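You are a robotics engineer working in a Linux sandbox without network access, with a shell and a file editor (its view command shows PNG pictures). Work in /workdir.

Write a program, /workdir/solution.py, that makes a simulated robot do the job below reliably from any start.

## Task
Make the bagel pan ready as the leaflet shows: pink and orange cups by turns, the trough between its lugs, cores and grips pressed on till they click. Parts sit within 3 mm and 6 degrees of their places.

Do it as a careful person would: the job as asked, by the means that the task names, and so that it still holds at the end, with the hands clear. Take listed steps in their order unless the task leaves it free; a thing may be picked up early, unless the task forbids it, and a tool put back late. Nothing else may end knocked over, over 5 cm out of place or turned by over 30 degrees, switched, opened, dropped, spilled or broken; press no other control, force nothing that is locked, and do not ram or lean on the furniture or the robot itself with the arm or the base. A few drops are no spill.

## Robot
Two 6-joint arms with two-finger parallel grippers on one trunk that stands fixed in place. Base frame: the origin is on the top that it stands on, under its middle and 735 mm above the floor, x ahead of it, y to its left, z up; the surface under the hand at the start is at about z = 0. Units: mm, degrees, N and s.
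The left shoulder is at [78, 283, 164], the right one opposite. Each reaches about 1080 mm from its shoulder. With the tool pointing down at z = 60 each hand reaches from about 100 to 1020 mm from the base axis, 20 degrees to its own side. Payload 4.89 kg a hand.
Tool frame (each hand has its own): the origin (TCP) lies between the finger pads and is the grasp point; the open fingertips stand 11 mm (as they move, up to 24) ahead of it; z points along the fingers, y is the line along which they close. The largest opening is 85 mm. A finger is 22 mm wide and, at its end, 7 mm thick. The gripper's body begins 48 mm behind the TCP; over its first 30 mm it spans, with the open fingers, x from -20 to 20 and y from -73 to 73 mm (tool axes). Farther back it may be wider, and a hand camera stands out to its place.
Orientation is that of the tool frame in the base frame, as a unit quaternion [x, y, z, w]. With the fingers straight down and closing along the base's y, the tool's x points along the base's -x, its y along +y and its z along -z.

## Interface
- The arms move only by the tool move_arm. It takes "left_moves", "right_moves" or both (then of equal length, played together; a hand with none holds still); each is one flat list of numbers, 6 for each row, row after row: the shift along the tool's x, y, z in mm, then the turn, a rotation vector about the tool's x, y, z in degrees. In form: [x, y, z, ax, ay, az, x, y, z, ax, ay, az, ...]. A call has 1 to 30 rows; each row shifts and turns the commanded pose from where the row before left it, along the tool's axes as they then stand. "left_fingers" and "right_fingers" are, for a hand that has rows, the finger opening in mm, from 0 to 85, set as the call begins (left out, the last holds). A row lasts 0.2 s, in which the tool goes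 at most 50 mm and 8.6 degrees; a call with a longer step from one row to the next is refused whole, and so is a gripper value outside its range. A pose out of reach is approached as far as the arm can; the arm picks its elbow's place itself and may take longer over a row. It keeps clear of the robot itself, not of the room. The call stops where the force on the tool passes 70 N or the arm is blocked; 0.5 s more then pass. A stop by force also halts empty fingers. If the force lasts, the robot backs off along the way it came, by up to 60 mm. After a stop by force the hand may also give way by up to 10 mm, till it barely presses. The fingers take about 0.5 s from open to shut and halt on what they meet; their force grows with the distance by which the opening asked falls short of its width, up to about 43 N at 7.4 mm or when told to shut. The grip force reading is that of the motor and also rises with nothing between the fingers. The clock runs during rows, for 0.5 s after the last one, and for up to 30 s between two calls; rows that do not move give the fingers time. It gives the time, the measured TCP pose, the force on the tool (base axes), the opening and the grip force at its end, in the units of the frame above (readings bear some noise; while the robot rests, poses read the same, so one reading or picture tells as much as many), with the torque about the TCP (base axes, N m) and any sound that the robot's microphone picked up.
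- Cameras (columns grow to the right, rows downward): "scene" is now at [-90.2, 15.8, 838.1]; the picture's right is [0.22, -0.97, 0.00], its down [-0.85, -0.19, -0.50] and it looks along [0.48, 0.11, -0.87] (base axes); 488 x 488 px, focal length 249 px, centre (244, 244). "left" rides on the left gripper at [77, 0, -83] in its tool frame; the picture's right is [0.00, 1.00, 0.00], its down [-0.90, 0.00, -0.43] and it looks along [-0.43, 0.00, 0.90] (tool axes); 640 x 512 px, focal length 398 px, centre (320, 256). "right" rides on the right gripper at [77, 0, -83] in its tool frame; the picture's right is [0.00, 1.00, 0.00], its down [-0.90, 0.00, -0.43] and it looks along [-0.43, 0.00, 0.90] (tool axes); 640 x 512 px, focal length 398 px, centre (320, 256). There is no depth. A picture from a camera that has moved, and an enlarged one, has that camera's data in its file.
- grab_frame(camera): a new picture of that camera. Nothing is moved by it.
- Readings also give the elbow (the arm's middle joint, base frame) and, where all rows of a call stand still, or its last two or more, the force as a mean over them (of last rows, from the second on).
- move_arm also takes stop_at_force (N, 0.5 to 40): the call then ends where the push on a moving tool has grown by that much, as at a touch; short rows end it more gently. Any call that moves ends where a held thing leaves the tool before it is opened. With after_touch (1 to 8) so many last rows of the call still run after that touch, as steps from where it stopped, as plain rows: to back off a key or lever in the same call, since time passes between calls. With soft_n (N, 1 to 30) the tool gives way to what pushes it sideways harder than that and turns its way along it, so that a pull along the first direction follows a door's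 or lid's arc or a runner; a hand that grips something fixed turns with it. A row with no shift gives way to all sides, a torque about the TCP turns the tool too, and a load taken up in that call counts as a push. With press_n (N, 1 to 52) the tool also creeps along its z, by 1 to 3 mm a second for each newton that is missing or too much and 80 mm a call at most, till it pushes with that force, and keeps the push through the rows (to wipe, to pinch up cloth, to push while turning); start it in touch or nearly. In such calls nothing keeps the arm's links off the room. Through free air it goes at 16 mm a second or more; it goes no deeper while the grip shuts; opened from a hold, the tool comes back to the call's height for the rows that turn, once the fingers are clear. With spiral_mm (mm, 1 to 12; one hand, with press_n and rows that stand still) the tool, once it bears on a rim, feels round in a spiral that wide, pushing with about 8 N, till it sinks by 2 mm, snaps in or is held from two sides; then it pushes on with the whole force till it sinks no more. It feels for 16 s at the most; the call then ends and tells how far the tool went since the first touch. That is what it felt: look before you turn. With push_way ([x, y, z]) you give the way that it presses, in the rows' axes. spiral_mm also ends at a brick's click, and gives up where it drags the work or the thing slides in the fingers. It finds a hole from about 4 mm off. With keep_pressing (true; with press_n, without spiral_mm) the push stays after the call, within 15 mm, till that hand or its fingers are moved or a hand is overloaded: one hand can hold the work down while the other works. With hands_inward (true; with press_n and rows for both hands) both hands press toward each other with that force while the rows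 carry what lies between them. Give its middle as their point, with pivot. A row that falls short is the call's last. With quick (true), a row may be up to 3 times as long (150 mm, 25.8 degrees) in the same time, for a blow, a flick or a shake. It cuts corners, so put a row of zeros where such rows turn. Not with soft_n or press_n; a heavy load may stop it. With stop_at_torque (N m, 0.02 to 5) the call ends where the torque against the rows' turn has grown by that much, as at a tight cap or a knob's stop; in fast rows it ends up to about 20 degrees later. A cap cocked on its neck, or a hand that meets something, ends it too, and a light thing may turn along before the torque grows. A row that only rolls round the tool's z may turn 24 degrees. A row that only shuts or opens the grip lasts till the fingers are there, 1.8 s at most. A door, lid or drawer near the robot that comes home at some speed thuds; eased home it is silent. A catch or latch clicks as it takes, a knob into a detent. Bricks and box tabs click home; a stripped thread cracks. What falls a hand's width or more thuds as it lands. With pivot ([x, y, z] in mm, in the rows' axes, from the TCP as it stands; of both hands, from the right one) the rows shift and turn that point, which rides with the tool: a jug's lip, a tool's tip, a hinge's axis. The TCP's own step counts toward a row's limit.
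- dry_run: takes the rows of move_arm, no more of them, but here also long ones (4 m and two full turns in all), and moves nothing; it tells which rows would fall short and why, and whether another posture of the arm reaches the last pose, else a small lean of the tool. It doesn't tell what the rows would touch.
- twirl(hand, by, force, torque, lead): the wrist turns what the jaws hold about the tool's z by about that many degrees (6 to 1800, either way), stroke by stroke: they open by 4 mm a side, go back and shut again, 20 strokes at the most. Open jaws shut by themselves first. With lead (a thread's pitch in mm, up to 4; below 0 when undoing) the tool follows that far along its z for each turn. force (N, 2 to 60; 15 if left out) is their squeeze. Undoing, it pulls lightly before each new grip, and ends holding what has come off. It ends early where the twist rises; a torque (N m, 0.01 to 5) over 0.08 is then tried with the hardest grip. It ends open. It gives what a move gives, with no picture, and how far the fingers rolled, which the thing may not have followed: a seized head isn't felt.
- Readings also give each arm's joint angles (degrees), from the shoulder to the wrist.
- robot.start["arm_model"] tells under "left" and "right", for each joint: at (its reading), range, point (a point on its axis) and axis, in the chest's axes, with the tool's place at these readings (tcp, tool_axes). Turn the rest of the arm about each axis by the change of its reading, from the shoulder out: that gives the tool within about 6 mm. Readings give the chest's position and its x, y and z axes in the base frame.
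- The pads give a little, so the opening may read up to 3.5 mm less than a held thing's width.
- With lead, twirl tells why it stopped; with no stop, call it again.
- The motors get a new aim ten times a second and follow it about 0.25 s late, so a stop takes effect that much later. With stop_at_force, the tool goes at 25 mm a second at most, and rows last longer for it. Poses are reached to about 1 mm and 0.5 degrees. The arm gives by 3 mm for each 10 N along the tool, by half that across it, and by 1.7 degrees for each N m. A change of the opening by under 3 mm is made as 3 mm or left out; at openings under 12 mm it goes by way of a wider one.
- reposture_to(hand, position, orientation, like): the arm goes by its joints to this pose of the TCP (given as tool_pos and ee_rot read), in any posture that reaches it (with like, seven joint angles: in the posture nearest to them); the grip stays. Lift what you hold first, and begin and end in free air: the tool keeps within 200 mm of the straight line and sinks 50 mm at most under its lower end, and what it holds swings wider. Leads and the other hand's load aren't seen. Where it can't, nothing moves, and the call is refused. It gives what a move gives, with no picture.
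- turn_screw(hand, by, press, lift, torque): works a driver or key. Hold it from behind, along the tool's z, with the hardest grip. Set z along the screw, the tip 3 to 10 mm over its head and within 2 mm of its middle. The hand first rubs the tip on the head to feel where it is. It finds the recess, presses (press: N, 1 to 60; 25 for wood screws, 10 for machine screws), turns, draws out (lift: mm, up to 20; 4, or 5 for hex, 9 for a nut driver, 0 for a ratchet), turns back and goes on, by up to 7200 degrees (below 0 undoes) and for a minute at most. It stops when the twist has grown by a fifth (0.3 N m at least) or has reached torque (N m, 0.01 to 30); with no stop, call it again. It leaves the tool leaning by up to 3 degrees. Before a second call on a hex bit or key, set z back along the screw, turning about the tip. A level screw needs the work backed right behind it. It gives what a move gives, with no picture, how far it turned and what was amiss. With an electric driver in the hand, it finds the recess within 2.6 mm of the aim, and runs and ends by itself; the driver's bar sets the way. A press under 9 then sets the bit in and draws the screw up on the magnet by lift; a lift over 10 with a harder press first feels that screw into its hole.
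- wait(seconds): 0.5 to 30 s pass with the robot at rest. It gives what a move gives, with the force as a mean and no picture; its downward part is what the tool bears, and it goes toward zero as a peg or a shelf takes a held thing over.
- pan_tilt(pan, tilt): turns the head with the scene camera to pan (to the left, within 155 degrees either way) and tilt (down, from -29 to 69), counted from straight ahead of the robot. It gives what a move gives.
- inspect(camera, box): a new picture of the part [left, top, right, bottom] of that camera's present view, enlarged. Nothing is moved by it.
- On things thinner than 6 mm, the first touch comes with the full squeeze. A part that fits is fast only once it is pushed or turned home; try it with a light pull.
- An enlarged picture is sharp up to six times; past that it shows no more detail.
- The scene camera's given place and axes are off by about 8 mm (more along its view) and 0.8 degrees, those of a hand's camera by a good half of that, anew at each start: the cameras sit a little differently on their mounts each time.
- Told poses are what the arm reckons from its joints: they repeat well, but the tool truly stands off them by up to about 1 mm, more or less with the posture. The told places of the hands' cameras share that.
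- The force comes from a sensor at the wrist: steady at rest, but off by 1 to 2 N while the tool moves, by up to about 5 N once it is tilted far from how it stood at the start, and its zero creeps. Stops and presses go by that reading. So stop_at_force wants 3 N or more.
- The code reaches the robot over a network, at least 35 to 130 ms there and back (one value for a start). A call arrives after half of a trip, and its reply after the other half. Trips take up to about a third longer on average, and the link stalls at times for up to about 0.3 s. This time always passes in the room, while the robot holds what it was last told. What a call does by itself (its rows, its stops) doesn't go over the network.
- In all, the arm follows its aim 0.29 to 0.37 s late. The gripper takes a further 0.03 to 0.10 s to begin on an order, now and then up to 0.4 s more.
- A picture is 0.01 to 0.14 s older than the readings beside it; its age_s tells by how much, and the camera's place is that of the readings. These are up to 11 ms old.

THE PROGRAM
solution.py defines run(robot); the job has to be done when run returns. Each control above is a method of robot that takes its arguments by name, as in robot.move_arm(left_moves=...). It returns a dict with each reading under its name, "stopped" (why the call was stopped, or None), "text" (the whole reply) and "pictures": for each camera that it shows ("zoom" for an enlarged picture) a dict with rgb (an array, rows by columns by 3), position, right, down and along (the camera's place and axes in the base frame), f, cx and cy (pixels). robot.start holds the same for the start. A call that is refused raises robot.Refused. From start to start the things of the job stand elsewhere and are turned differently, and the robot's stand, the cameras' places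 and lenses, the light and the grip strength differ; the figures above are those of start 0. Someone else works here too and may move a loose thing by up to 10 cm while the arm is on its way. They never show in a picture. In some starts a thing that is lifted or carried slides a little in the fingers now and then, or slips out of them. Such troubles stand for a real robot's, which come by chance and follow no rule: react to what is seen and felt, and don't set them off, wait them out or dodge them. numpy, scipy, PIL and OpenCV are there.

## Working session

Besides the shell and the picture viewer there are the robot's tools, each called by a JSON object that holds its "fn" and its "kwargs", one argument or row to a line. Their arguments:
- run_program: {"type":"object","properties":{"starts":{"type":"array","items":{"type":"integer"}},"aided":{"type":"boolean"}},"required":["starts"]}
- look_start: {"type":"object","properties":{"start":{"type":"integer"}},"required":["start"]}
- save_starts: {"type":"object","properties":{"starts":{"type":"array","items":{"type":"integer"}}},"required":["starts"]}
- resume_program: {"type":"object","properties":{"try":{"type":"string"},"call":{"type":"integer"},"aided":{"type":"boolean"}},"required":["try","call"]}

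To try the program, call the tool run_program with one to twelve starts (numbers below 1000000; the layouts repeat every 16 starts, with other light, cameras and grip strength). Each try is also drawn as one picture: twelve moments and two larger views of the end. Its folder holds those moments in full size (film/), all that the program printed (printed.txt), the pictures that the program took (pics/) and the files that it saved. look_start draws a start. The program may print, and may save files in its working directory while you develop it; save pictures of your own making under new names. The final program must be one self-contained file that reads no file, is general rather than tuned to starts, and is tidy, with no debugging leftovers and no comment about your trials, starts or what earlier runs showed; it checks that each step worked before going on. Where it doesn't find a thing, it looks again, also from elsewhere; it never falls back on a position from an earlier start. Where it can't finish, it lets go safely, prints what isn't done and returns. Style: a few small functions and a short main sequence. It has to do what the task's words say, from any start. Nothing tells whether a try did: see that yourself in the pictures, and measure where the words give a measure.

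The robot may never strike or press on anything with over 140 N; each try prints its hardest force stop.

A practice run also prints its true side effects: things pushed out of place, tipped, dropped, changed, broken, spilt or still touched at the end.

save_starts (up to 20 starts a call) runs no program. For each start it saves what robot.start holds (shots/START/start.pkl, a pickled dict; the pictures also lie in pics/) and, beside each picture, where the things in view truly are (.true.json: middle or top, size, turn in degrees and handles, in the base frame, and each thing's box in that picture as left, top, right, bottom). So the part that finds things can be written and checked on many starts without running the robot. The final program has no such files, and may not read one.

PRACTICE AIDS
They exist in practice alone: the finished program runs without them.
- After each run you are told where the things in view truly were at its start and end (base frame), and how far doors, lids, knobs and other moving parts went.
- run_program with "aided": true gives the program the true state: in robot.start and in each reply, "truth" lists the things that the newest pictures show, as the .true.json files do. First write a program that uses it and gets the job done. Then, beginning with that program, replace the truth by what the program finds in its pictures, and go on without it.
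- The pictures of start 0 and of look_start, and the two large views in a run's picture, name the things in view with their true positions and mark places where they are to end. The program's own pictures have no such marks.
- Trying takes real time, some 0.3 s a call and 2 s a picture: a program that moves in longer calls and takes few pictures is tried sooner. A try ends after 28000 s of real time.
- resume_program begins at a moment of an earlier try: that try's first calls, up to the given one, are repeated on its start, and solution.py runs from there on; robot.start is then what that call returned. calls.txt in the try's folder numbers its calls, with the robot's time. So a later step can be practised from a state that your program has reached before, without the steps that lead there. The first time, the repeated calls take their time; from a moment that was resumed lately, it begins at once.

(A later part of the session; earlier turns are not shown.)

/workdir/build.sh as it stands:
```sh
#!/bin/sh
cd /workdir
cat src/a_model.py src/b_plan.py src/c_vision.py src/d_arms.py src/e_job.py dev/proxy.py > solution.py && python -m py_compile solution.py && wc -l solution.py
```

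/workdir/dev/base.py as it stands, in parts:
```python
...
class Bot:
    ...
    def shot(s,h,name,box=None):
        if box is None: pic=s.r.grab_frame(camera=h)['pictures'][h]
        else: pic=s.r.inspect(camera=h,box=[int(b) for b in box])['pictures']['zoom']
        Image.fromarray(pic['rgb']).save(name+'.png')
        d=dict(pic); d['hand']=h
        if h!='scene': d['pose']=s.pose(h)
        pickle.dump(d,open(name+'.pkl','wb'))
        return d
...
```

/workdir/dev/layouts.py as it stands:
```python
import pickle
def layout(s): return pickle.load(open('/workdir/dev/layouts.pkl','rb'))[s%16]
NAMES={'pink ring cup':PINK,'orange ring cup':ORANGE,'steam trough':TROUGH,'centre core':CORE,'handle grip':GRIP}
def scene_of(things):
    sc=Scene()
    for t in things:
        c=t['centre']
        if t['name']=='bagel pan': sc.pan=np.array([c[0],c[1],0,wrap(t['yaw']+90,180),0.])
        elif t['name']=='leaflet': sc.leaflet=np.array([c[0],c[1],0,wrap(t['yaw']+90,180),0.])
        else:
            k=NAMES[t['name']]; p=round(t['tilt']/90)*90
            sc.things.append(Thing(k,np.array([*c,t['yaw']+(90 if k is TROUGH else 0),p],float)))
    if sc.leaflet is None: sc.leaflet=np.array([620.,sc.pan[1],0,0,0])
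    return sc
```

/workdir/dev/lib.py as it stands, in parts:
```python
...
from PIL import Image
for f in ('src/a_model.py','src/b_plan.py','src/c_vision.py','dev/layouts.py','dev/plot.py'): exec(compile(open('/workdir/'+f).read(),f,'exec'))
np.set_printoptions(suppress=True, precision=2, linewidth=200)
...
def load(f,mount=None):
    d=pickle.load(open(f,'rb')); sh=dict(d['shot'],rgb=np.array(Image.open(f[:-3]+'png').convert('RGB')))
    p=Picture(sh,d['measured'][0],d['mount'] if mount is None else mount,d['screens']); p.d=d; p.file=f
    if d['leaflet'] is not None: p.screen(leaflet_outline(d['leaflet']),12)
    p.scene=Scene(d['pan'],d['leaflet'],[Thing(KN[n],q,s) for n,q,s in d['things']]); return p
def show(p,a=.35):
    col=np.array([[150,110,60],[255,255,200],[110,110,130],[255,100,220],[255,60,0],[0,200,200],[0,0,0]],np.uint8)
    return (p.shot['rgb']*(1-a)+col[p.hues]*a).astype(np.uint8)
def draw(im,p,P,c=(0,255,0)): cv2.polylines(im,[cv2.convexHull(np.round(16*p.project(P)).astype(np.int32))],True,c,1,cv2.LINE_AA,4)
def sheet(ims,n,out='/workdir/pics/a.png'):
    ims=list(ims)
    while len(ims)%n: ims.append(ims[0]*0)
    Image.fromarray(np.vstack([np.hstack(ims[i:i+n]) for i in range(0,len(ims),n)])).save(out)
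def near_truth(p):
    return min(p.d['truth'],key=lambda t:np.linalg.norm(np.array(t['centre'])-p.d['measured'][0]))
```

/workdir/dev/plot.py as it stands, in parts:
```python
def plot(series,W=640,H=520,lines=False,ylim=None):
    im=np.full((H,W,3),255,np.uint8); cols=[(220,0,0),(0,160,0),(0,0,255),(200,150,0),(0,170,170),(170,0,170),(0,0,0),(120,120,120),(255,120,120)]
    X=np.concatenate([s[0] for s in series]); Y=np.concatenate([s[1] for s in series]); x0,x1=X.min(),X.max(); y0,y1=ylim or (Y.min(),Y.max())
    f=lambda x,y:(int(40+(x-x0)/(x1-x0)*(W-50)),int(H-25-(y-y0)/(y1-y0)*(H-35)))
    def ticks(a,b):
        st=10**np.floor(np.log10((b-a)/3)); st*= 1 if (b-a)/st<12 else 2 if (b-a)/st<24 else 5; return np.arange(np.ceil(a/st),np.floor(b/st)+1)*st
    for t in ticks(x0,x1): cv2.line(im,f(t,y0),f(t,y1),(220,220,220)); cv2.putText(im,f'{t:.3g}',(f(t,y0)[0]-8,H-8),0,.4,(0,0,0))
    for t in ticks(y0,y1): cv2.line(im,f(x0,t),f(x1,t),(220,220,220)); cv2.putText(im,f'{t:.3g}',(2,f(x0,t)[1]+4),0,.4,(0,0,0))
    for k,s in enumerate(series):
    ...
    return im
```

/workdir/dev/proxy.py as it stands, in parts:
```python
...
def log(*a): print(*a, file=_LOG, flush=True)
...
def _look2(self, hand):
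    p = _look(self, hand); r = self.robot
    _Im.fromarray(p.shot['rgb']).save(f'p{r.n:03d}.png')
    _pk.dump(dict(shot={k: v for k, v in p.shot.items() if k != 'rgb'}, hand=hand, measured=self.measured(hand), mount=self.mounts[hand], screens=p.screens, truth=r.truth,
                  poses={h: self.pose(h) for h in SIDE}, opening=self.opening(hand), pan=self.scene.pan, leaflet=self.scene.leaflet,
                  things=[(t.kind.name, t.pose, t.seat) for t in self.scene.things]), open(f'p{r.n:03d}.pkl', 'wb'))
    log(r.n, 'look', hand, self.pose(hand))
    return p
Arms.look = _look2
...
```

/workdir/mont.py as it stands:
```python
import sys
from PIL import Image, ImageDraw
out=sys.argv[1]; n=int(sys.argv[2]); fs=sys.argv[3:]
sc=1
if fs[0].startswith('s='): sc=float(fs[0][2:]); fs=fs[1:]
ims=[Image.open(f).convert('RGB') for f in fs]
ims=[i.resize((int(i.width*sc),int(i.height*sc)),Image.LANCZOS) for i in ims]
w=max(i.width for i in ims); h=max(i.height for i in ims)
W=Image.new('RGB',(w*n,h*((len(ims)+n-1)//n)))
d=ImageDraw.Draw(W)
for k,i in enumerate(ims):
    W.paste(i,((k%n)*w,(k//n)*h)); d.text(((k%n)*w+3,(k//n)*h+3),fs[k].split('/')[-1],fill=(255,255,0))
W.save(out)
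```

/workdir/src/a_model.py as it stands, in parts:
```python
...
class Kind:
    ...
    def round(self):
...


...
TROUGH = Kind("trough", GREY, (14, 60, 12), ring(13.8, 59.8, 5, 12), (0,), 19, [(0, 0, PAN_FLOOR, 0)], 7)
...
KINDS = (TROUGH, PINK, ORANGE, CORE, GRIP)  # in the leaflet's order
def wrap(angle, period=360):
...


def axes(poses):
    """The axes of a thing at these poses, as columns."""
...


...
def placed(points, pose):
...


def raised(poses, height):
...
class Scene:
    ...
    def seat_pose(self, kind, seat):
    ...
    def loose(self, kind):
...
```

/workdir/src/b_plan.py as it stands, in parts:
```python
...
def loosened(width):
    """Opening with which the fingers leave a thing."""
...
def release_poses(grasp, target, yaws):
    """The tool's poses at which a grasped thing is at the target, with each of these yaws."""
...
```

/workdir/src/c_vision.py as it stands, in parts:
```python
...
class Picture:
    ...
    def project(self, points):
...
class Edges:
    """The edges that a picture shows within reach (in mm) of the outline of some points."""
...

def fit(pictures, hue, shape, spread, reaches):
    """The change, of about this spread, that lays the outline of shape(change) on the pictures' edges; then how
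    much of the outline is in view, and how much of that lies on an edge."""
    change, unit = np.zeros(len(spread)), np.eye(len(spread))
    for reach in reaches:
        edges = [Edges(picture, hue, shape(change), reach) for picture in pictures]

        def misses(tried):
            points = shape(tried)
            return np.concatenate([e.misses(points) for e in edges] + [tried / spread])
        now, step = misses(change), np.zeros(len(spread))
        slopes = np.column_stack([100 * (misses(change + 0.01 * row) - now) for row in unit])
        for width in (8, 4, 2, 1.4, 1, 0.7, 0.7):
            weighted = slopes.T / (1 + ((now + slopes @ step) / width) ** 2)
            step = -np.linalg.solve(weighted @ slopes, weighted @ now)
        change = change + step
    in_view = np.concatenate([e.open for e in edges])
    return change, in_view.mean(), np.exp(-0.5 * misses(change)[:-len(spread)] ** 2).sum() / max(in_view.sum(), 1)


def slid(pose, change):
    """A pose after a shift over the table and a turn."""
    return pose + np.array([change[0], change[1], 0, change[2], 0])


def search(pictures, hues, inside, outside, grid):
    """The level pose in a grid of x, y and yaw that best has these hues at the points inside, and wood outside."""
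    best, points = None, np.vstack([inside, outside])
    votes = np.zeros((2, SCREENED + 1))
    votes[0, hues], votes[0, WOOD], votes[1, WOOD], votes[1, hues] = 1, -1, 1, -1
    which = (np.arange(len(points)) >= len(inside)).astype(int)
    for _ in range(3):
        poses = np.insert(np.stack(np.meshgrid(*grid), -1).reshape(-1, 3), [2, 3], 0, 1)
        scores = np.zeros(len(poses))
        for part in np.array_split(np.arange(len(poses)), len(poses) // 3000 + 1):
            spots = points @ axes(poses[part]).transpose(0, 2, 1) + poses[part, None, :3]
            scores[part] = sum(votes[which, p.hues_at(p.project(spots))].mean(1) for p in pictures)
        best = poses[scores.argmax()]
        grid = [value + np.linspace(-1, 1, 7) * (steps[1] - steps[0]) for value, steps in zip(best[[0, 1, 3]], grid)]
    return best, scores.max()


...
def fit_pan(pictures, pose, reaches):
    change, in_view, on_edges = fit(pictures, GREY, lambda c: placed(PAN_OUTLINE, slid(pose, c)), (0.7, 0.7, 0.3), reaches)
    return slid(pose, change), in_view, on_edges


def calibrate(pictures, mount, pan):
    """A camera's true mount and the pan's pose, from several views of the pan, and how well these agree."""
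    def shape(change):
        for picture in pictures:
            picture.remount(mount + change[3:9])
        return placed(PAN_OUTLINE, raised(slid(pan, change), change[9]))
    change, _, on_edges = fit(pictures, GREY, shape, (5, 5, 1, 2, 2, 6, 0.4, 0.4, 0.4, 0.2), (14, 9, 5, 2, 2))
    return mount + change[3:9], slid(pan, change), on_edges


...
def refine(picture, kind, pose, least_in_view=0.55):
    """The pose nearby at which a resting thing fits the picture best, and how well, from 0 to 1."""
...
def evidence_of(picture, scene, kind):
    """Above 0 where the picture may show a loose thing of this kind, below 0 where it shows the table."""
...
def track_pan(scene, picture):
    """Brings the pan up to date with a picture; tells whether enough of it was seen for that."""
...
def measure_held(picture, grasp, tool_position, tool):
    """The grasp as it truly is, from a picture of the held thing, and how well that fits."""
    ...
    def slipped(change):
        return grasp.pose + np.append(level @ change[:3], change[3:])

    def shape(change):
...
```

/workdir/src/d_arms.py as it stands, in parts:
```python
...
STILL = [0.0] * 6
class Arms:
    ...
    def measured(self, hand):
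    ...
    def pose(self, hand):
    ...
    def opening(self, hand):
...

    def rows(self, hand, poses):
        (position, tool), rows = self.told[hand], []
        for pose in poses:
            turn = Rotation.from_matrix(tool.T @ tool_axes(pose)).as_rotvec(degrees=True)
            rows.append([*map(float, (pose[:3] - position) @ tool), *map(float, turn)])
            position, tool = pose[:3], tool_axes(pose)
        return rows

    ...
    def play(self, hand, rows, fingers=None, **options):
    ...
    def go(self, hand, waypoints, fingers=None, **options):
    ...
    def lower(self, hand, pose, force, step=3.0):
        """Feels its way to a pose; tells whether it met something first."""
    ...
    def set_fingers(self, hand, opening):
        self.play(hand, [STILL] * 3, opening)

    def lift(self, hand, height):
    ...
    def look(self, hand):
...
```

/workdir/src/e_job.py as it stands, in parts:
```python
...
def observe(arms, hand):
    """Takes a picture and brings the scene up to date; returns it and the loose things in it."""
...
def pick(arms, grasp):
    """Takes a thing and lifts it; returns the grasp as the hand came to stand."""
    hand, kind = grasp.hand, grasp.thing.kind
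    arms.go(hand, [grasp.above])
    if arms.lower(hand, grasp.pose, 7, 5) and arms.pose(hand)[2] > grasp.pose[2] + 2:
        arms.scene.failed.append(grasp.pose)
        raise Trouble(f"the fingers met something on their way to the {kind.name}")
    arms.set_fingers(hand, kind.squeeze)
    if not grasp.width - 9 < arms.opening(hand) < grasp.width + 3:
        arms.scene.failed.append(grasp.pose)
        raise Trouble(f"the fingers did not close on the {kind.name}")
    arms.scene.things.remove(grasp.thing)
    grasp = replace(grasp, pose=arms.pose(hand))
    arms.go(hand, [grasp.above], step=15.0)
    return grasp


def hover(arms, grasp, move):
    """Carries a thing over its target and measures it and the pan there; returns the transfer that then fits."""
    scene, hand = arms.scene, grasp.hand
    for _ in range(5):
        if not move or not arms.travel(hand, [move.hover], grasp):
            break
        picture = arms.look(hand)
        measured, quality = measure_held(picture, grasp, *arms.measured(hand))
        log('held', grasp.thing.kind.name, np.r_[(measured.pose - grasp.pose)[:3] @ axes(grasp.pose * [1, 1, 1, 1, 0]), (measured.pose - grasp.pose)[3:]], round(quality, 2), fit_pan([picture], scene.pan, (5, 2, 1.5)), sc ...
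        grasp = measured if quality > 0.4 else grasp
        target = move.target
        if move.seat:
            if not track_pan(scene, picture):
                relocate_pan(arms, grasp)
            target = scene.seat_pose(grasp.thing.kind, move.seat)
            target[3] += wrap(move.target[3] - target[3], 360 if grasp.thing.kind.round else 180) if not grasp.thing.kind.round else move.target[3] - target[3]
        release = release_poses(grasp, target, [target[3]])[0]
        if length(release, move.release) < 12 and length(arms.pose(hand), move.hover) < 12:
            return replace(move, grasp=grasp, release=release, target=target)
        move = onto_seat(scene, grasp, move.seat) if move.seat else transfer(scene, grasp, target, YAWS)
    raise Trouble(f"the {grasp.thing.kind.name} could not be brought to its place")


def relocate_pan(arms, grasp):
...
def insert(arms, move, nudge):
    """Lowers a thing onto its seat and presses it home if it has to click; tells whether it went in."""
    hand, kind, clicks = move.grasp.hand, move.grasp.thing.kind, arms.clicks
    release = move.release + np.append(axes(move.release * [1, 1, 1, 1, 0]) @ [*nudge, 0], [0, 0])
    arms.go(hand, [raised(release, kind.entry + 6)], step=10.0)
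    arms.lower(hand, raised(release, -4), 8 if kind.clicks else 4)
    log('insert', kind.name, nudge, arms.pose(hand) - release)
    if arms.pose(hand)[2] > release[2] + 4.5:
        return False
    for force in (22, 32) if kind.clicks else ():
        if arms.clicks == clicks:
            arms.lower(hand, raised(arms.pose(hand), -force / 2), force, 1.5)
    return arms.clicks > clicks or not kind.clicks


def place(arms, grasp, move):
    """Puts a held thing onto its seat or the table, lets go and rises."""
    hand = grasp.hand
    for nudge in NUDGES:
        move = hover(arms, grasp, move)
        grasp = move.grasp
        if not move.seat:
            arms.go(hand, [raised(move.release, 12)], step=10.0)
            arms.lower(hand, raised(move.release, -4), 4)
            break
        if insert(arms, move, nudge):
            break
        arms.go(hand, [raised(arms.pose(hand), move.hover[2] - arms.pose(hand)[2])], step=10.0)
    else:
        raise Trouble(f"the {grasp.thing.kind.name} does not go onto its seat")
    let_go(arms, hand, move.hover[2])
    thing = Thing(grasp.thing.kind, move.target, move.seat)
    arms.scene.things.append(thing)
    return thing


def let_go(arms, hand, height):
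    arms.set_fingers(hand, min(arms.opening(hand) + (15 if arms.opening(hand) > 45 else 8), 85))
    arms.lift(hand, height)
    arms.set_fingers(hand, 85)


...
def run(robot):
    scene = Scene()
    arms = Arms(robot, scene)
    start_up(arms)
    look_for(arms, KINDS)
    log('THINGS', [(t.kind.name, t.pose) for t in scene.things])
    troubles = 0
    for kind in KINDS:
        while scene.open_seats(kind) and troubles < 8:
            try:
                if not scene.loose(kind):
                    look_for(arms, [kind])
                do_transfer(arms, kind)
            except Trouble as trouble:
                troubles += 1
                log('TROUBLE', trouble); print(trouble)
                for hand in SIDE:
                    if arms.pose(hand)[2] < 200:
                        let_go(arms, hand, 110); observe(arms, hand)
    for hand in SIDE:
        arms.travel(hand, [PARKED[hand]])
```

```bash
cd /workdir && cat > dev/v8.py <<'EOF'
exec(open('/workdir/dev/lib.py').read())
ims=[]
for f in sys.argv[1:]:
    p=load(f); im=show(p,.25)
    t=near_truth(p); print(f, t['name'], t['centre'], p.d['mount'])
    sc=p.scene
    for kind in KINDS:
        ev=evidence_of(p,sc,kind)
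        for th in sc.loose(kind):
            if np.linalg.norm(th.pose[:2]-p.d['measured'][0][:2])<40:
                ch,iv,oe=fit([p], kind.hue, lambda c: placed(kind.outline, slid(th.pose, c)),(8, 8, 15), (6, 3, 1.5))
                print('  ',kind.name,th.pose,ch,round(iv,2),round(oe,2),refine(p,kind,th.pose)[1])
                draw(im,p,placed(kind.outline,slid(th.pose,ch)))
    ims.append(im)
sheet(ims,2)
EOF
python3 dev/v8.py runs/016_start1/p048.pkl runs/016_start1/p060.pkl runs/015_start1/p074.pkl runs/015_start1/p049.pkl
```

```text
runs/016_start1/p048.pkl pink ring cup [410.0, 286.0, 12.0] [  -3.73  -31.26 -112.32   -0.06    0.02    0.29]
   pink cup [410.41 286.7   12.    -4.39   0.  ] [-0.25 -0.61  5.09] 1.0 0.49 0.4882924558556745
runs/016_start1/p060.pkl orange ring cup [351.0, 175.0, 12.0] [  -3.73  -31.26 -112.32   -0.06    0.02    0.29]
   orange cup [351.49 175.78  12.     0.93   0.  ] [-0.25 -1.56  2.33] 1.0 0.49 0.48887820410082805
runs/015_start1/p074.pkl pink ring cup [443.0, 179.0, 12.0] [  -2.73  -31.83 -111.24   -0.08   -0.15    0.26]
   pink cup [443.94 180.51  12.     2.16   0.  ] [-0.83 -1.21  0.29] 1.0 0.76 0.7557256829950687
runs/015_start1/p049.pkl steam trough [426.0, -295.0, 12.0] [   1.97  -32.73 -109.46   -0.27   -0.14   -0.17]
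   trough [ 425.29 -294.77   12.      7.75    0.  ] [0.63 0.37 0.09] 1.0 0.56 0.5594583355784731
```

View /workdir/pics/a.png

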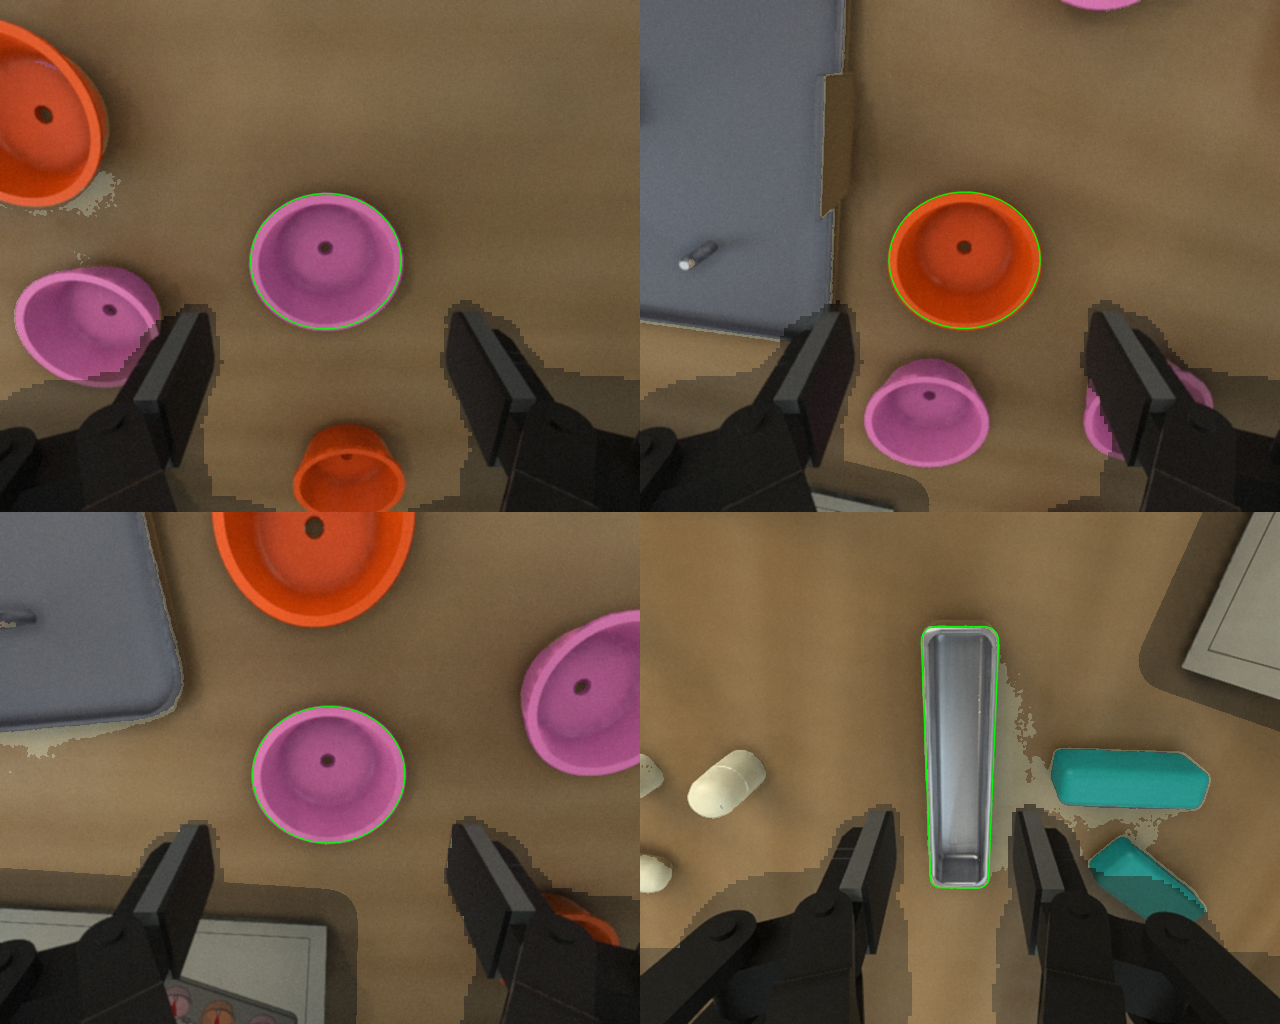

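```bash
cd /workdir && python3 - <<'EOF'
import re
p='src/c_vision.py'; s=open(p).read()
old=s[s.index("def fit(pictures, hue"):s.index("def slid(")]
new='''def fit(pictures, hue, shape, spread, reaches, swell=0.2):
    """The change, of about this spread, that lays the outline of shape(change) on the pictures' edges, which blur
    may have swollen a little; then how much of the outline is in view, and how much of that lies on an edge."""
    spread = np.append(spread, swell)
    change, unit = np.zeros(len(spread)), np.eye(len(spread))
    for reach in reaches:
        edges = [Edges(picture, hue, shape(change), reach) for picture in pictures]

        def misses(tried):
            points = shape(tried)
            return np.concatenate([e.misses(points) + np.tanh(tried[-1]) for e in edges] + [tried / spread])
        now, step = misses(change), np.zeros(len(spread))
        slopes = np.column_stack([100 * (misses(change + 0.01 * row) - now) for row in unit])
        for width in (8, 4, 2, 1.4, 1, 0.7, 0.7):
            weighted = slopes.T / (1 + ((now + slopes @ step) / width) ** 2)
            step = -np.linalg.solve(weighted @ slopes, weighted @ now)
        change = change + step
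    in_view = np.concatenate([e.open for e in edges])
    on_edges = np.exp(-0.5 * misses(change)[:-len(spread)] ** 2).sum() / max(in_view.sum(), 1)
    return change[:-1], in_view.mean(), on_edges


'''
s=s.replace(old,new)
s=s.replace("(0.7, 0.7, 0.3), reaches)","(0.7, 0.7, 0.3), reaches, 0.01)").replace("0.4, 0.2), (14, 9, 5, 2, 2))","0.4, 0.2), (14, 9, 5, 2, 2), 0.01)")
s=s.replace("grasp.pose + np.append(level @ change[:3], change[3:])","grasp.pose + np.append(level @ change[:3], change[3:5])")
open(p,'w').write(s)
EOF
python3 dev/v8.py runs/016_start1/p048.pkl runs/016_start1/p060.pkl runs/015_start1/p074.pkl runs/015_start1/p049.pkl
python3 mont.py pics/a.png 3 runs/016_start0/p055.png runs/016_start0/p058.png runs/016_start0/p108.png runs/016_start0/p158.png runs/015_start1/p063.png runs/015_start1/p069.png
```

```text
runs/016_start1/p048.pkl pink ring cup [410.0, 286.0, 12.0] [  -3.73  -31.26 -112.32   -0.06    0.02    0.29]
   pink cup [410.41 286.7   12.    -4.39   0.  ] [ 0.25 -0.54 -0.39] 1.0 0.38 0.3792954034677515
runs/016_start1/p060.pkl orange ring cup [351.0, 175.0, 12.0] [  -3.73  -31.26 -112.32   -0.06    0.02    0.29]
   orange cup [351.49 175.78  12.     0.93   0.  ] [ 0.19 -1.38 -0.64] 1.0 0.42 0.4196196647796497
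runs/015_start1/p074.pkl pink ring cup [443.0, 179.0, 12.0] [  -2.73  -31.83 -111.24   -0.08   -0.15    0.26]
   pink cup [443.94 180.51  12.     2.16   0.  ] [-0.66 -1.24 -1.92] 1.0 0.98 0.9758967118295981
runs/015_start1/p049.pkl steam trough [426.0, -295.0, 12.0] [   1.97  -32.73 -109.46   -0.27   -0.14   -0.17]
   trough [ 425.29 -294.77   12.      7.75    0.  ] [0.76 0.63 0.15] 1.0 0.52 0.5247244575333622
```

View /workdir/pics/a.png

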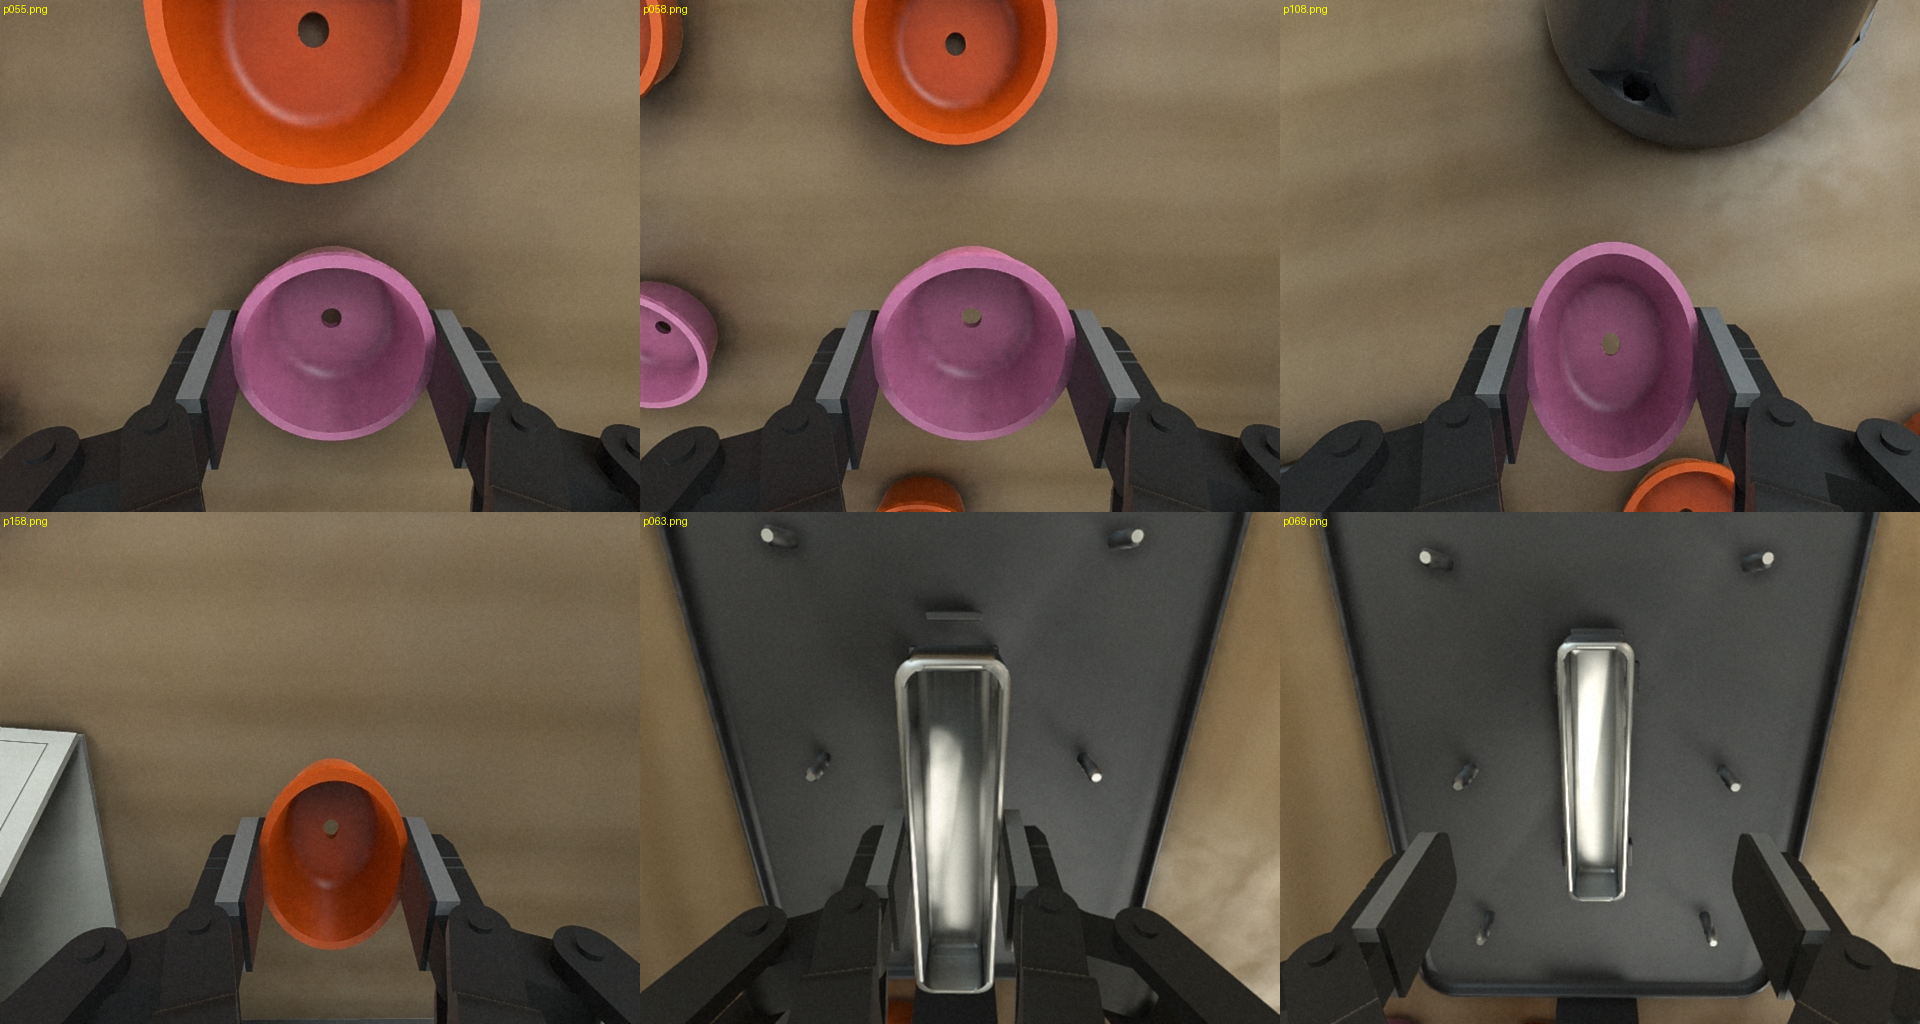

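```bash
cd /workdir && cat > dev/v9.py <<'EOF'
exec(open('/workdir/dev/lib.py').read())
ims=[]
for f in sys.argv[1:]:
    p=load(f); sc=p.scene
    th=min(sc.things,key=lambda t:np.linalg.norm(t.pose[:2]-p.d['measured'][0][:2])); kind=th.kind
    pose,q=refine(p,kind,th.pose)
    P=placed(kind.outline,pose); e=Edges(p,kind.hue,P,1.5); m=e.misses(P)
    print(f,p.shot['f'],q,np.round(m[::4],1))
    c=p.project(pose[:3]).astype(int); r=150 if kind is TROUGH else 100
    im=cv2.resize(p.shot['rgb'][c[1]-r:c[1]+r,c[0]-r:c[0]+r],(900,900),interpolation=cv2.INTER_CUBIC); z=450/r
    T=lambda px:(px-(c-r)+0.5)*z-0.5
    cv2.polylines(im,[cv2.convexHull(np.round(16*T(p.project(P))).astype(np.int32))],True,(0,255,0),1,cv2.LINE_AA,4)
    for q in T(e.places): cv2.circle(im,tuple(np.round(q).astype(int)),2,(0,0,255),-1)
    ims.append(im)
sheet(ims,2)
EOF
python3 dev/v9.py runs/016_start1/p048.pkl runs/015_start1/p049.pkl; python3 dev/v9.py runs/015_start1/p074.pkl runs/015_start1/p101.pkl runs/016_start1/p052.pkl >/dev/stdout;  python3 dev/v9.py runs/016_start1/p048.pkl runs/015_start1/p049.pkl >/dev/null
```

```text
runs/015_start1/p074.pkl 397.7 0.9758967118295981 [-0.8 -0.9 -0.7 -0.8 -0.5 -0.3 -0.7 -0.9 -1.  -1.  -0.9 -0.4 -0.8 -0.9 -0.8 -1.  -0.8 -0.4 -0.9 -0.8]
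runs/015_start1/p101.pkl 397.7 0.9741420833395479 [-0.6 -1.3 -0.7 -0.7 -0.4 -0.6 -0.5 -0.9 -1.  -0.9 -0.3 -0.5 -0.5 -1.2 -1.3 -0.6 -0.6 -0.4 -0.5 -0.8]
runs/016_start1/p052.pkl 397.7 0.48377027470604556 [-1.4 -1.6 -1.5 -1.2 -1.1 -1.1 -1.2 -1.3 -1.3 -1.3 -1.2 -1.1 -0.7 -1.  -1.4 -0.7 -1.1 -1.2 -0.9 -1.2]
```

View /workdir/pics/a.png

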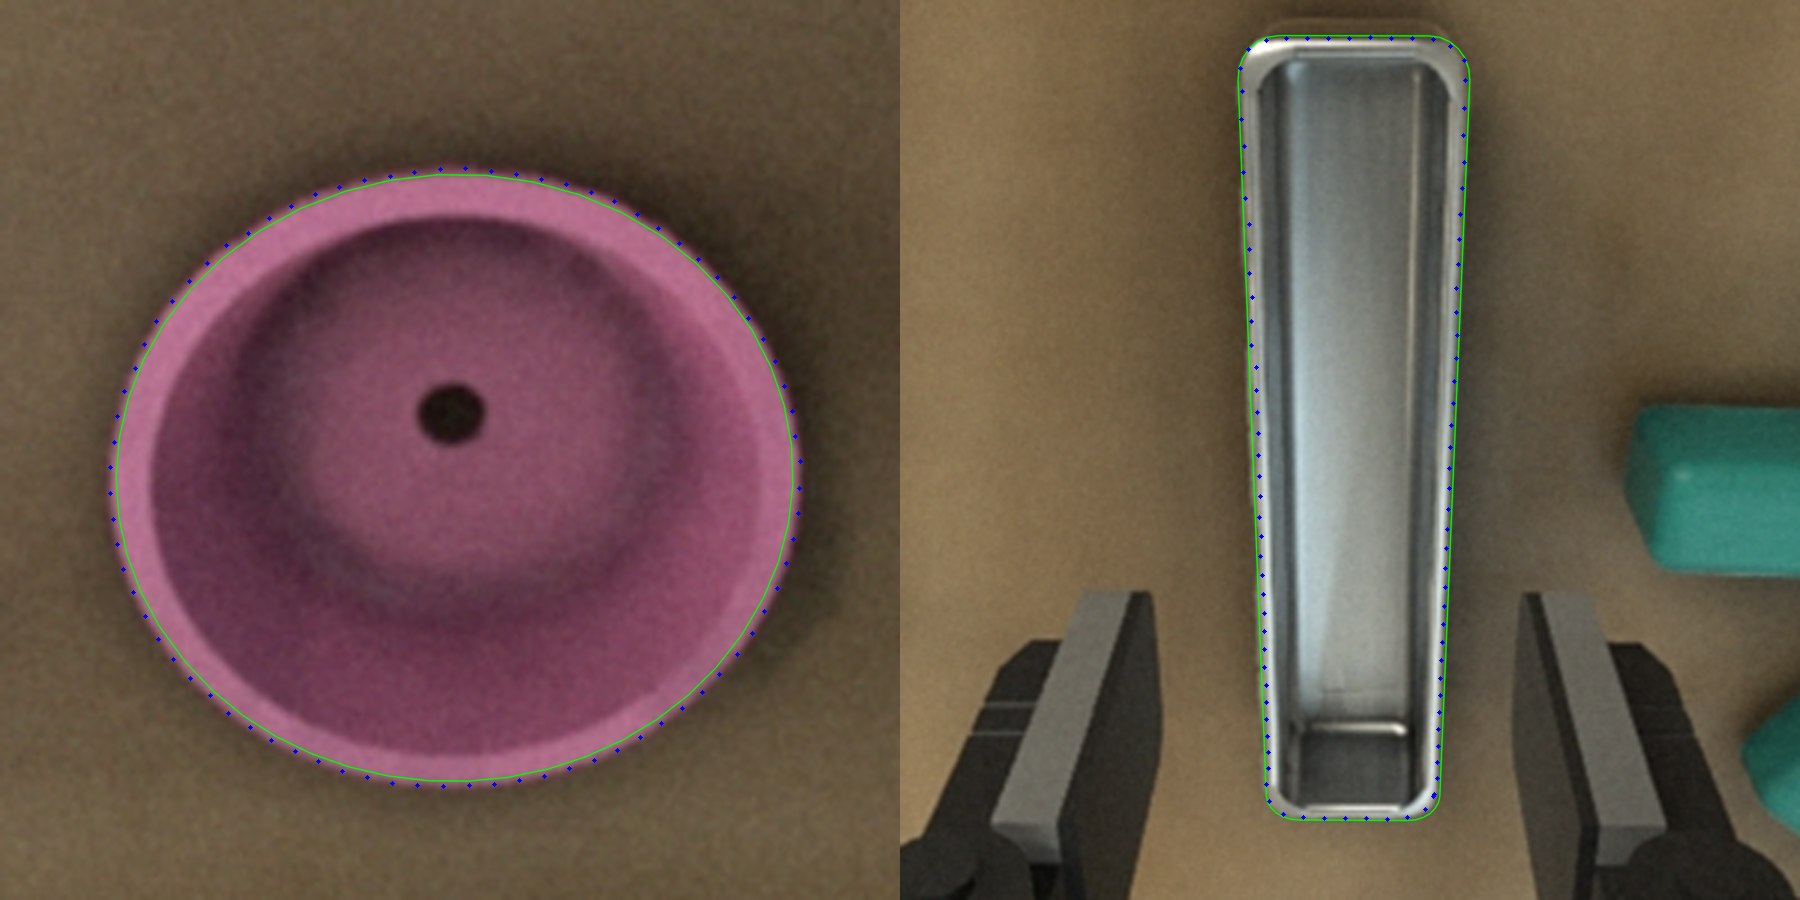

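```bash
cd /workdir && python3 - <<'EOF'
p='src/c_vision.py'; s=open(p).read()
s=s.replace("e.misses(points) + np.tanh(tried[-1]) for e","e.misses(points) + tried[-1] for e")
s=s.replace("        change = change + step\n","        change = change + step\n        change[-1] = np.clip(change[-1], -1.3, 1.6)\n")
s=s.replace("reaches, swell=0.2)","reaches, swell=0.4)")
open(p,'w').write(s)

p='src/a_model.py'; s=open(p).read()
s=s.replace("20, 54)","20, 47)")
open(p,'w').write(s)

p='src/d_arms.py'; s=open(p).read()
s=s.replace('''    def rows(self, hand, poses):''','''    def holds(self, hand):
        return self.opening(hand) > 8 and self.reading[hand + "_gripper_force"] > 1.5

    def rows(self, hand, poses):''')
s=s.replace('''        self.play(hand, [STILL] * 3, opening)
''','''        for _ in range(3):
            before = self.opening(hand)
            self.play(hand, [STILL] * 3, opening)
            if abs(self.opening(hand) - opening) < 1.5 or abs(self.opening(hand) - before) < 1:
                break
''')
open(p,'w').write(s)

p='src/e_job.py'; s=open(p).read()
s=s.replace('''    if not grasp.width - 9 < arms.opening(hand) < grasp.width + 3:''','''    if not (arms.holds(hand) and max(kind.squeeze, grasp.width - 5) * (not kind.squeeze) < arms.opening(hand) < grasp.width + 3):''')
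s=s.replace('''    arms.go(hand, [grasp.above], step=15.0)
    return grasp''','''    arms.look(hand); log('REF', kind.name, grasp.thing.pose, grasp.pose)
    arms.go(hand, [grasp.above], step=15.0)
    return grasp''')
old=s[s.index("        measured, quality = measure_held"):s.index("        release = release_poses(grasp, target, [target[3]])[0]")]
new='''        measured, quality = measure_held(picture, grasp, *arms.measured(hand))
        log('HOVER', grasp.thing.kind.name, np.r_[(measured.pose - grasp.pose)[:3] @ axes(grasp.pose * [1, 1, 1, 1, 0]), (measured.pose - grasp.pose)[3:]], round(quality, 2), fit_pan([picture], scene.pan, (5, 2, 1.5)), scene.pan)
        target = move.target
        if move.seat:
            if not track_pan(scene, picture):
                relocate_pan(arms, grasp)
            target = scene.seat_pose(grasp.thing.kind, move.seat)
            target[3] = move.target[3] + wrap(target[3] - move.target[3], 180) * (not grasp.thing.kind.round)
'''
s=s.replace(old,new)
s=s.replace('''    arms.lower(hand, raised(release, -4), 8 if kind.clicks else 4)
''','''    arms.lower(hand, raised(release, -4), 8 if kind.clicks else 4, 1.5)
''')
s=s.replace('''    let_go(arms, hand, move.hover[2])
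''','''    let_go(arms, hand, loosened(grasp.width), move.hover[2])
''')
s=s.replace('''def let_go(arms, hand, height):
    arms.set_fingers(hand, min(arms.opening(hand) + (15 if arms.opening(hand) > 45 else 8), 85))''','''def let_go(arms, hand, opening, height):
    arms.set_fingers(hand, opening)''')
s=s.replace("let_go(arms, hand, 110); observe(arms, hand)","let_go(arms, hand, 72 if arms.opening(hand) > 42 else arms.opening(hand) + 8, 110); observe(arms, hand)")
open(p,'w').write(s)

p='dev/proxy.py'; s=open(p).read()
s=s.replace("    log(r.n, 'look', hand, self.pose(hand))\n","""    t = min(r.truth, key=lambda t: np.linalg.norm(np.array(t['centre']) - self.measured(hand)[0])) if r.truth else None
    log(r.n, 'look', hand, self.pose(hand), *([t['name'], t['centre'], 'yaw', t['yaw'], 'tilt', t.get('tilt'), 'rel', (np.array(t['centre']) - self.measured(hand)[0]) @ self.measured(hand)[1]] if t else []))
""")
open(p,'w').write(s)
EOF
python3 dev/v8.py runs/016_start1/p048.pkl runs/016_start1/p060.pkl runs/015_start1/p074.pkl runs/015_start1/p049.pkl; ./build.sh
```

```text
runs/016_start1/p048.pkl pink ring cup [410.0, 286.0, 12.0] [  -3.73  -31.26 -112.32   -0.06    0.02    0.29]
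   pink cup [410.41 286.7   12.    -4.39   0.  ] [ 0.31 -0.53 -0.68] 1.0 0.97 0.968380590058705
runs/016_start1/p060.pkl orange ring cup [351.0, 175.0, 12.0] [  -3.73  -31.26 -112.32   -0.06    0.02    0.29]
   orange cup [351.49 175.78  12.     0.93   0.  ] [ 0.24 -1.36 -0.92] 1.0 0.97 0.9738618051556308
runs/015_start1/p074.pkl pink ring cup [443.0, 179.0, 12.0] [  -2.73  -31.83 -111.24   -0.08   -0.15    0.26]
   pink cup [443.94 180.51  12.     2.16   0.  ] [-0.66 -1.24 -1.91] 1.0 0.98 0.9760407250144401
runs/015_start1/p049.pkl steam trough [426.0, -295.0, 12.0] [   1.97  -32.73 -109.46   -0.27   -0.14   -0.17]
   trough [ 425.29 -294.77   12.      7.75    0.  ] [0.78 0.72 0.13] 1.0 0.91 0.9115022183457893
1289 solution.py
```

{"fn": "run_program", "kwargs": {
  "starts": [0,1,6,7],
  "aided": true
}}

```text
start 0: the program ran to its end; ended at 607 s after 463 calls; force stops 0; side effects: none; picture: runs/017_start0/film.png
truly, at the start (base frame, mm): bagel pan middle [328.0, 120.0, 20.0], turned -89.0 degrees; pink ring cup middle [205.0, 333.0, 12.0], turned -88.0 degrees; orange ring cup middle [292.0, 346.0, 12.0], turned 108.0 degrees; pink ring cup middle [383.0, 471.0, 12.0], turned -90.0 degrees; orange ring cup middle [302.0, 466.0, 12.0], turned 92.0 degrees; pink ring cup middle [424.0, 325.0, 12.0], turned -93.0 degrees; orange ring cup middle [558.0, 445.0, 12.0], turned -92.0 degrees; steam trough middle [406.0, -175.0, 12.0], turned -80.0 degrees; centre core middle [304.0, -105.0, 17.0], turned -119.0 degrees; centre core middle [212.0, -107.0, 10.0], turned 176.0 degrees; centre core middle [183.0, -250.0, 17.0], turned -112.0 degrees; centre core middle [469.0, 1.0, 17.0], turned -114.0 degrees; centre core middle [286.0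, -179.0, 17.0], turned -68.0 degrees; centre core middle [345.0, -126.0, 17.0], turned -87.0 degrees; handle grip middle [565.0, -137.0, 13.0], turned -69.0 degrees; handle grip middle [575.0, -196.0, 13.0], turned -99.0 degrees
truly, at the end (base frame, mm): bagel pan middle [326.0, 121.0, 20.0], turned -90.0 degrees; pink ring cup middle [267.0, 33.0, 16.0], turned -107.0 degrees; orange ring cup middle [292.0, 346.0, 12.0], turned 108.0 degrees; pink ring cup middle [211.0, -6.0, 19.0], turned -123.0 degrees; orange ring cup middle [302.0, 466.0, 12.0], turned 92.0 degrees; pink ring cup middle [386.0, 122.0, 16.0], turned -93.0 degrees; orange ring cup middle [558.0, 445.0, 12.0], turned -92.0 degrees; steam trough middle [327.0, 121.0, 16.0], turned -90.0 degrees; centre core middle [304.0, -105.0, 17.0], turned -119.0 degrees; centre core middle [212.0, -107.0, 10.0], turned 176.0 degrees; centre core middle [183.0, -250.0, 17.0], turned -112.0 degrees; centre core middle [469.0, 1.0, 17.0], turned -114.0 degrees; centre core middle [286.0, -179.0, 17.0], turned -68.0 degrees; centre core middle [345.0, -126.0, 17.0], turned -87.0 degrees; handle grip middle [565.0, -137.0, 13.0], turned -69.0 degrees; handle grip middle [575.0, -196.0, 13.0], turned -99.0 degrees
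the pink cup does not go onto its seat
the pink cup is not where it was
the pink cup is not where it was
the pink cup is not where it was
the pink cup is not where it was
the pink cup is not where it was
the pink cup is not where it was
the pink cup is not where it was

start 1: the program ran to its end; ended at 733 s after 598 calls; force stops 0; side effects: none; picture: runs/017_start1/film.png
truly, at the start (base frame, mm): bagel pan middle [327.0, -31.0, 20.0], turned -85.0 degrees; pink ring cup middle [221.0, 185.0, 12.0], turned -72.0 degrees; orange ring cup middle [351.0, 175.0, 12.0], turned -87.0 degrees; pink ring cup middle [410.0, 286.0, 12.0], turned 9.0 degrees; orange ring cup middle [223.0, 305.0, 12.0], turned -104.0 degrees; pink ring cup middle [443.0, 179.0, 12.0], turned -79.0 degrees; orange ring cup middle [550.0, 300.0, 12.0], turned -171.0 degrees; steam trough middle [426.0, -295.0, 12.0], turned -82.0 degrees; centre core middle [215.0, -313.0, 10.0], turned -34.0 degrees; centre core middle [265.0, -380.0, 10.0], turned -5.0 degrees; centre core middle [324.0, -316.0, 17.0], turned -103.0 degrees; handle grip middle [500.0, -290.0, 13.0], turned -84.0 degrees; handle grip middle [534.0, -353.0, 9.0], turned 58.0 degrees; leaflet middle [624.0, -39.0, 133.0], turned -95.0 degrees
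truly, at the end (base frame, mm): bagel pan middle [326.0, -30.0, 20.0], turned -85.0 degrees; pink ring cup middle [260.0, 53.0, 16.0], turned -87.0 degrees; orange ring cup middle [384.0, -32.0, 38.0], turned -77.0 degrees; pink ring cup middle [273.0, -122.0, 16.0], turned 11.0 degrees; orange ring cup middle [357.0, -119.0, 16.0], turned -53.0 degrees; pink ring cup middle [386.0, -26.0, 16.0], turned -74.0 degrees; orange ring cup middle [396.0, -95.0, 29.0], turned 131.0 degrees; steam trough middle [327.0, -30.0, 16.0], turned -86.0 degrees; centre core middle [174.0, -134.0, 17.0], turned -111.0 degrees; centre core middle [275.0, -325.0, 17.0], turned -91.0 degrees; centre core middle [272.0, -243.0, 17.0], turned -110.0 degrees; centre core middle [265.0, -380.0, 10.0], turned -5.0 degrees; centre core middle [324.0, -316.0, 17.0], turned -103.0 degrees; handle grip middle [500.0, -290.0, 13.0], turned -84.0 degrees; handle grip middle [534.0, -353.0, 9.0], turned 58.0 degrees
the orange cup does not go onto its seat
the orange cup could not be brought to its place
the orange cup does not go onto its seat
the orange cup is not where it was
the orange cup is not where it was
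the orange cup is not where it was
the orange cup is not where it was
the orange cup does not go onto its seat

start 6: the program ran to its end; ended at 722 s after 561 calls; force stops 0; side effects: none; picture: runs/017_start6/film.png
truly, at the start (base frame, mm): bagel pan middle [364.0, 105.0, 20.0], turned -80.0 degrees; orange ring cup middle [313.0, 338.0, 12.0], turned -90.0 degrees; pink ring cup middle [394.0, 427.0, 12.0], turned -89.0 degrees; pink ring cup middle [480.0, 322.0, 12.0], turned -97.0 degrees; orange ring cup middle [498.0, 418.0, 12.0], turned -116.0 degrees; steam trough middle [420.0, -151.0, 12.0], turned -72.0 degrees; centre core middle [170.0, 1.0, 10.0], turned -70.0 degrees; centre core middle [223.0, -174.0, 10.0], turned 97.0 degrees; centre core middle [303.0, -198.0, 17.0], turned -76.0 degrees; centre core middle [292.0, -130.0, 17.0], turned -77.0 degrees; centre core middle [353.0, -178.0, 17.0], turned -119.0 degrees; centre core middle [427.0, -255.0, 17.0], turned -129.0 degrees; handle grip middle [502.0, -169.0, 13.0], turned -94.0 degrees; handle grip middle [527.0, -253.0, 13.0], turned -88.0 degrees; leaflet middle [635.0, 144.0, 133.0], turned -90.0 degrees
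truly, at the end (base frame, mm): bagel pan middle [364.0, 105.0, 20.0], turned -80.0 degrees; pink ring cup middle [292.0, 43.0, 38.0], turned 65.0 degrees; orange ring cup middle [313.0, 338.0, 12.0], turned -90.0 degrees; pink ring cup middle [302.0, 34.0, 30.0], turned -130.0 degrees; orange ring cup middle [196.0, 405.0, 12.0], turned 156.0 degrees; pink ring cup middle [423.0, 115.0, 16.0], turned -98.0 degrees; orange ring cup middle [498.0, 418.0, 12.0], turned -116.0 degrees; steam trough middle [364.0, 105.0, 16.0], turned -81.0 degrees; centre core middle [170.0, 1.0, 10.0], turned -70.0 degrees; centre core middle [223.0, -174.0, 10.0], turned 97.0 degrees; centre core middle [303.0, -198.0, 17.0], turned -76.0 degrees; centre core middle [292.0, -130.0, 17.0], turned -77.0 degrees; centre core middle [353.0, -178.0, 17.0], turned -119.0 degrees; centre core middle [427.0, -255.0, 17.0], turned -129.0 degrees; handle grip middle [502.0, -169.0, 13.0], turned -94.0 degrees; handle grip middle [527.0, -253.0, 13.0], turned -88.0 degrees
the pink cup does not go onto its seat
the pink cup does not go onto its seat
no pink cup is where a hand can take it
no pink cup is where a hand can take it
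no pink cup is where a hand can take it
no pink cup is where a hand can take it
no pink cup is where a hand can take it
no pink cup is where a hand can take it

start 7: the program ran to its end; ended at 803 s after 539 calls; force stops 0; side effects: none; picture: runs/017_start7/film.png
truly, at the start (base frame, mm): bagel pan middle [394.0, 45.0, 20.0], turned -87.0 degrees; pink ring cup middle [277.0, 254.0, 12.0], turned -95.0 degrees; orange ring cup middle [364.0, 274.0, 12.0], turned -90.0 degrees; pink ring cup middle [395.0, 422.0, 12.0], turned -81.0 degrees; orange ring cup middle [176.0, 314.0, 12.0], turned -70.0 degrees; pink ring cup middle [460.0, 268.0, 12.0], turned -84.0 degrees; orange ring cup middle [485.0, 405.0, 12.0], turned -99.0 degrees; steam trough middle [415.0, -208.0, 12.0], turned -83.0 degrees; centre core middle [248.0, -244.0, 17.0], turned -69.0 degrees; centre core middle [373.0, -356.0, 10.0], turned 82.0 degrees; centre core middle [292.0, -297.0, 10.0], turned -13.0 degrees; handle grip middle [572.0, -194.0, 9.0], turned -13.0 degrees; handle grip middle [457.0, -318.0, 13.0], turned -84.0 degrees; leaflet middle [619.0, 92.0, 133.0], turned -90.0 degrees
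truly, at the end (base frame, mm): bagel pan middle [394.0, 45.0, 20.0], turned -87.0 degrees; pink ring cup middle [329.0, 130.0, 16.0], turned -111.0 degrees; orange ring cup middle [449.0, 136.0, 16.0], turned -108.0 degrees; pink ring cup middle [338.0, -46.0, 16.0], turned -78.0 degrees; orange ring cup middle [334.0, 42.0, 16.0], turned -55.0 degrees; pink ring cup middle [454.0, 49.0, 16.0], turned -75.0 degrees; orange ring cup middle [458.0, -40.0, 16.0], turned -71.0 degrees; steam trough middle [394.0, 45.0, 16.0], turned -87.0 degrees; centre core middle [458.0, -40.0, 26.0], turned -58.0 degrees; centre core middle [248.0, -244.0, 17.0], turned -69.0 degrees; centre core middle [452.0, 34.0, 30.0], turned -83.0 degrees; centre core middle [319.0, -300.0, 17.0], turned 109.0 degrees; handle grip middle [572.0, -194.0, 9.0], turned -13.0 degrees; handle grip middle [457.0, -318.0, 13.0], turned -84.0 degrees; leaflet middle [619.0, 92.0, 133.0], turned -90.0 degrees
the orange cup does not go onto its seat
the core could not be brought to its place
the core could not be brought to its place
the core does not go onto its seat
no core is where a hand can take it
no core is where a hand can take it
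no core is where a hand can take it
no core is where a hand can take it
```

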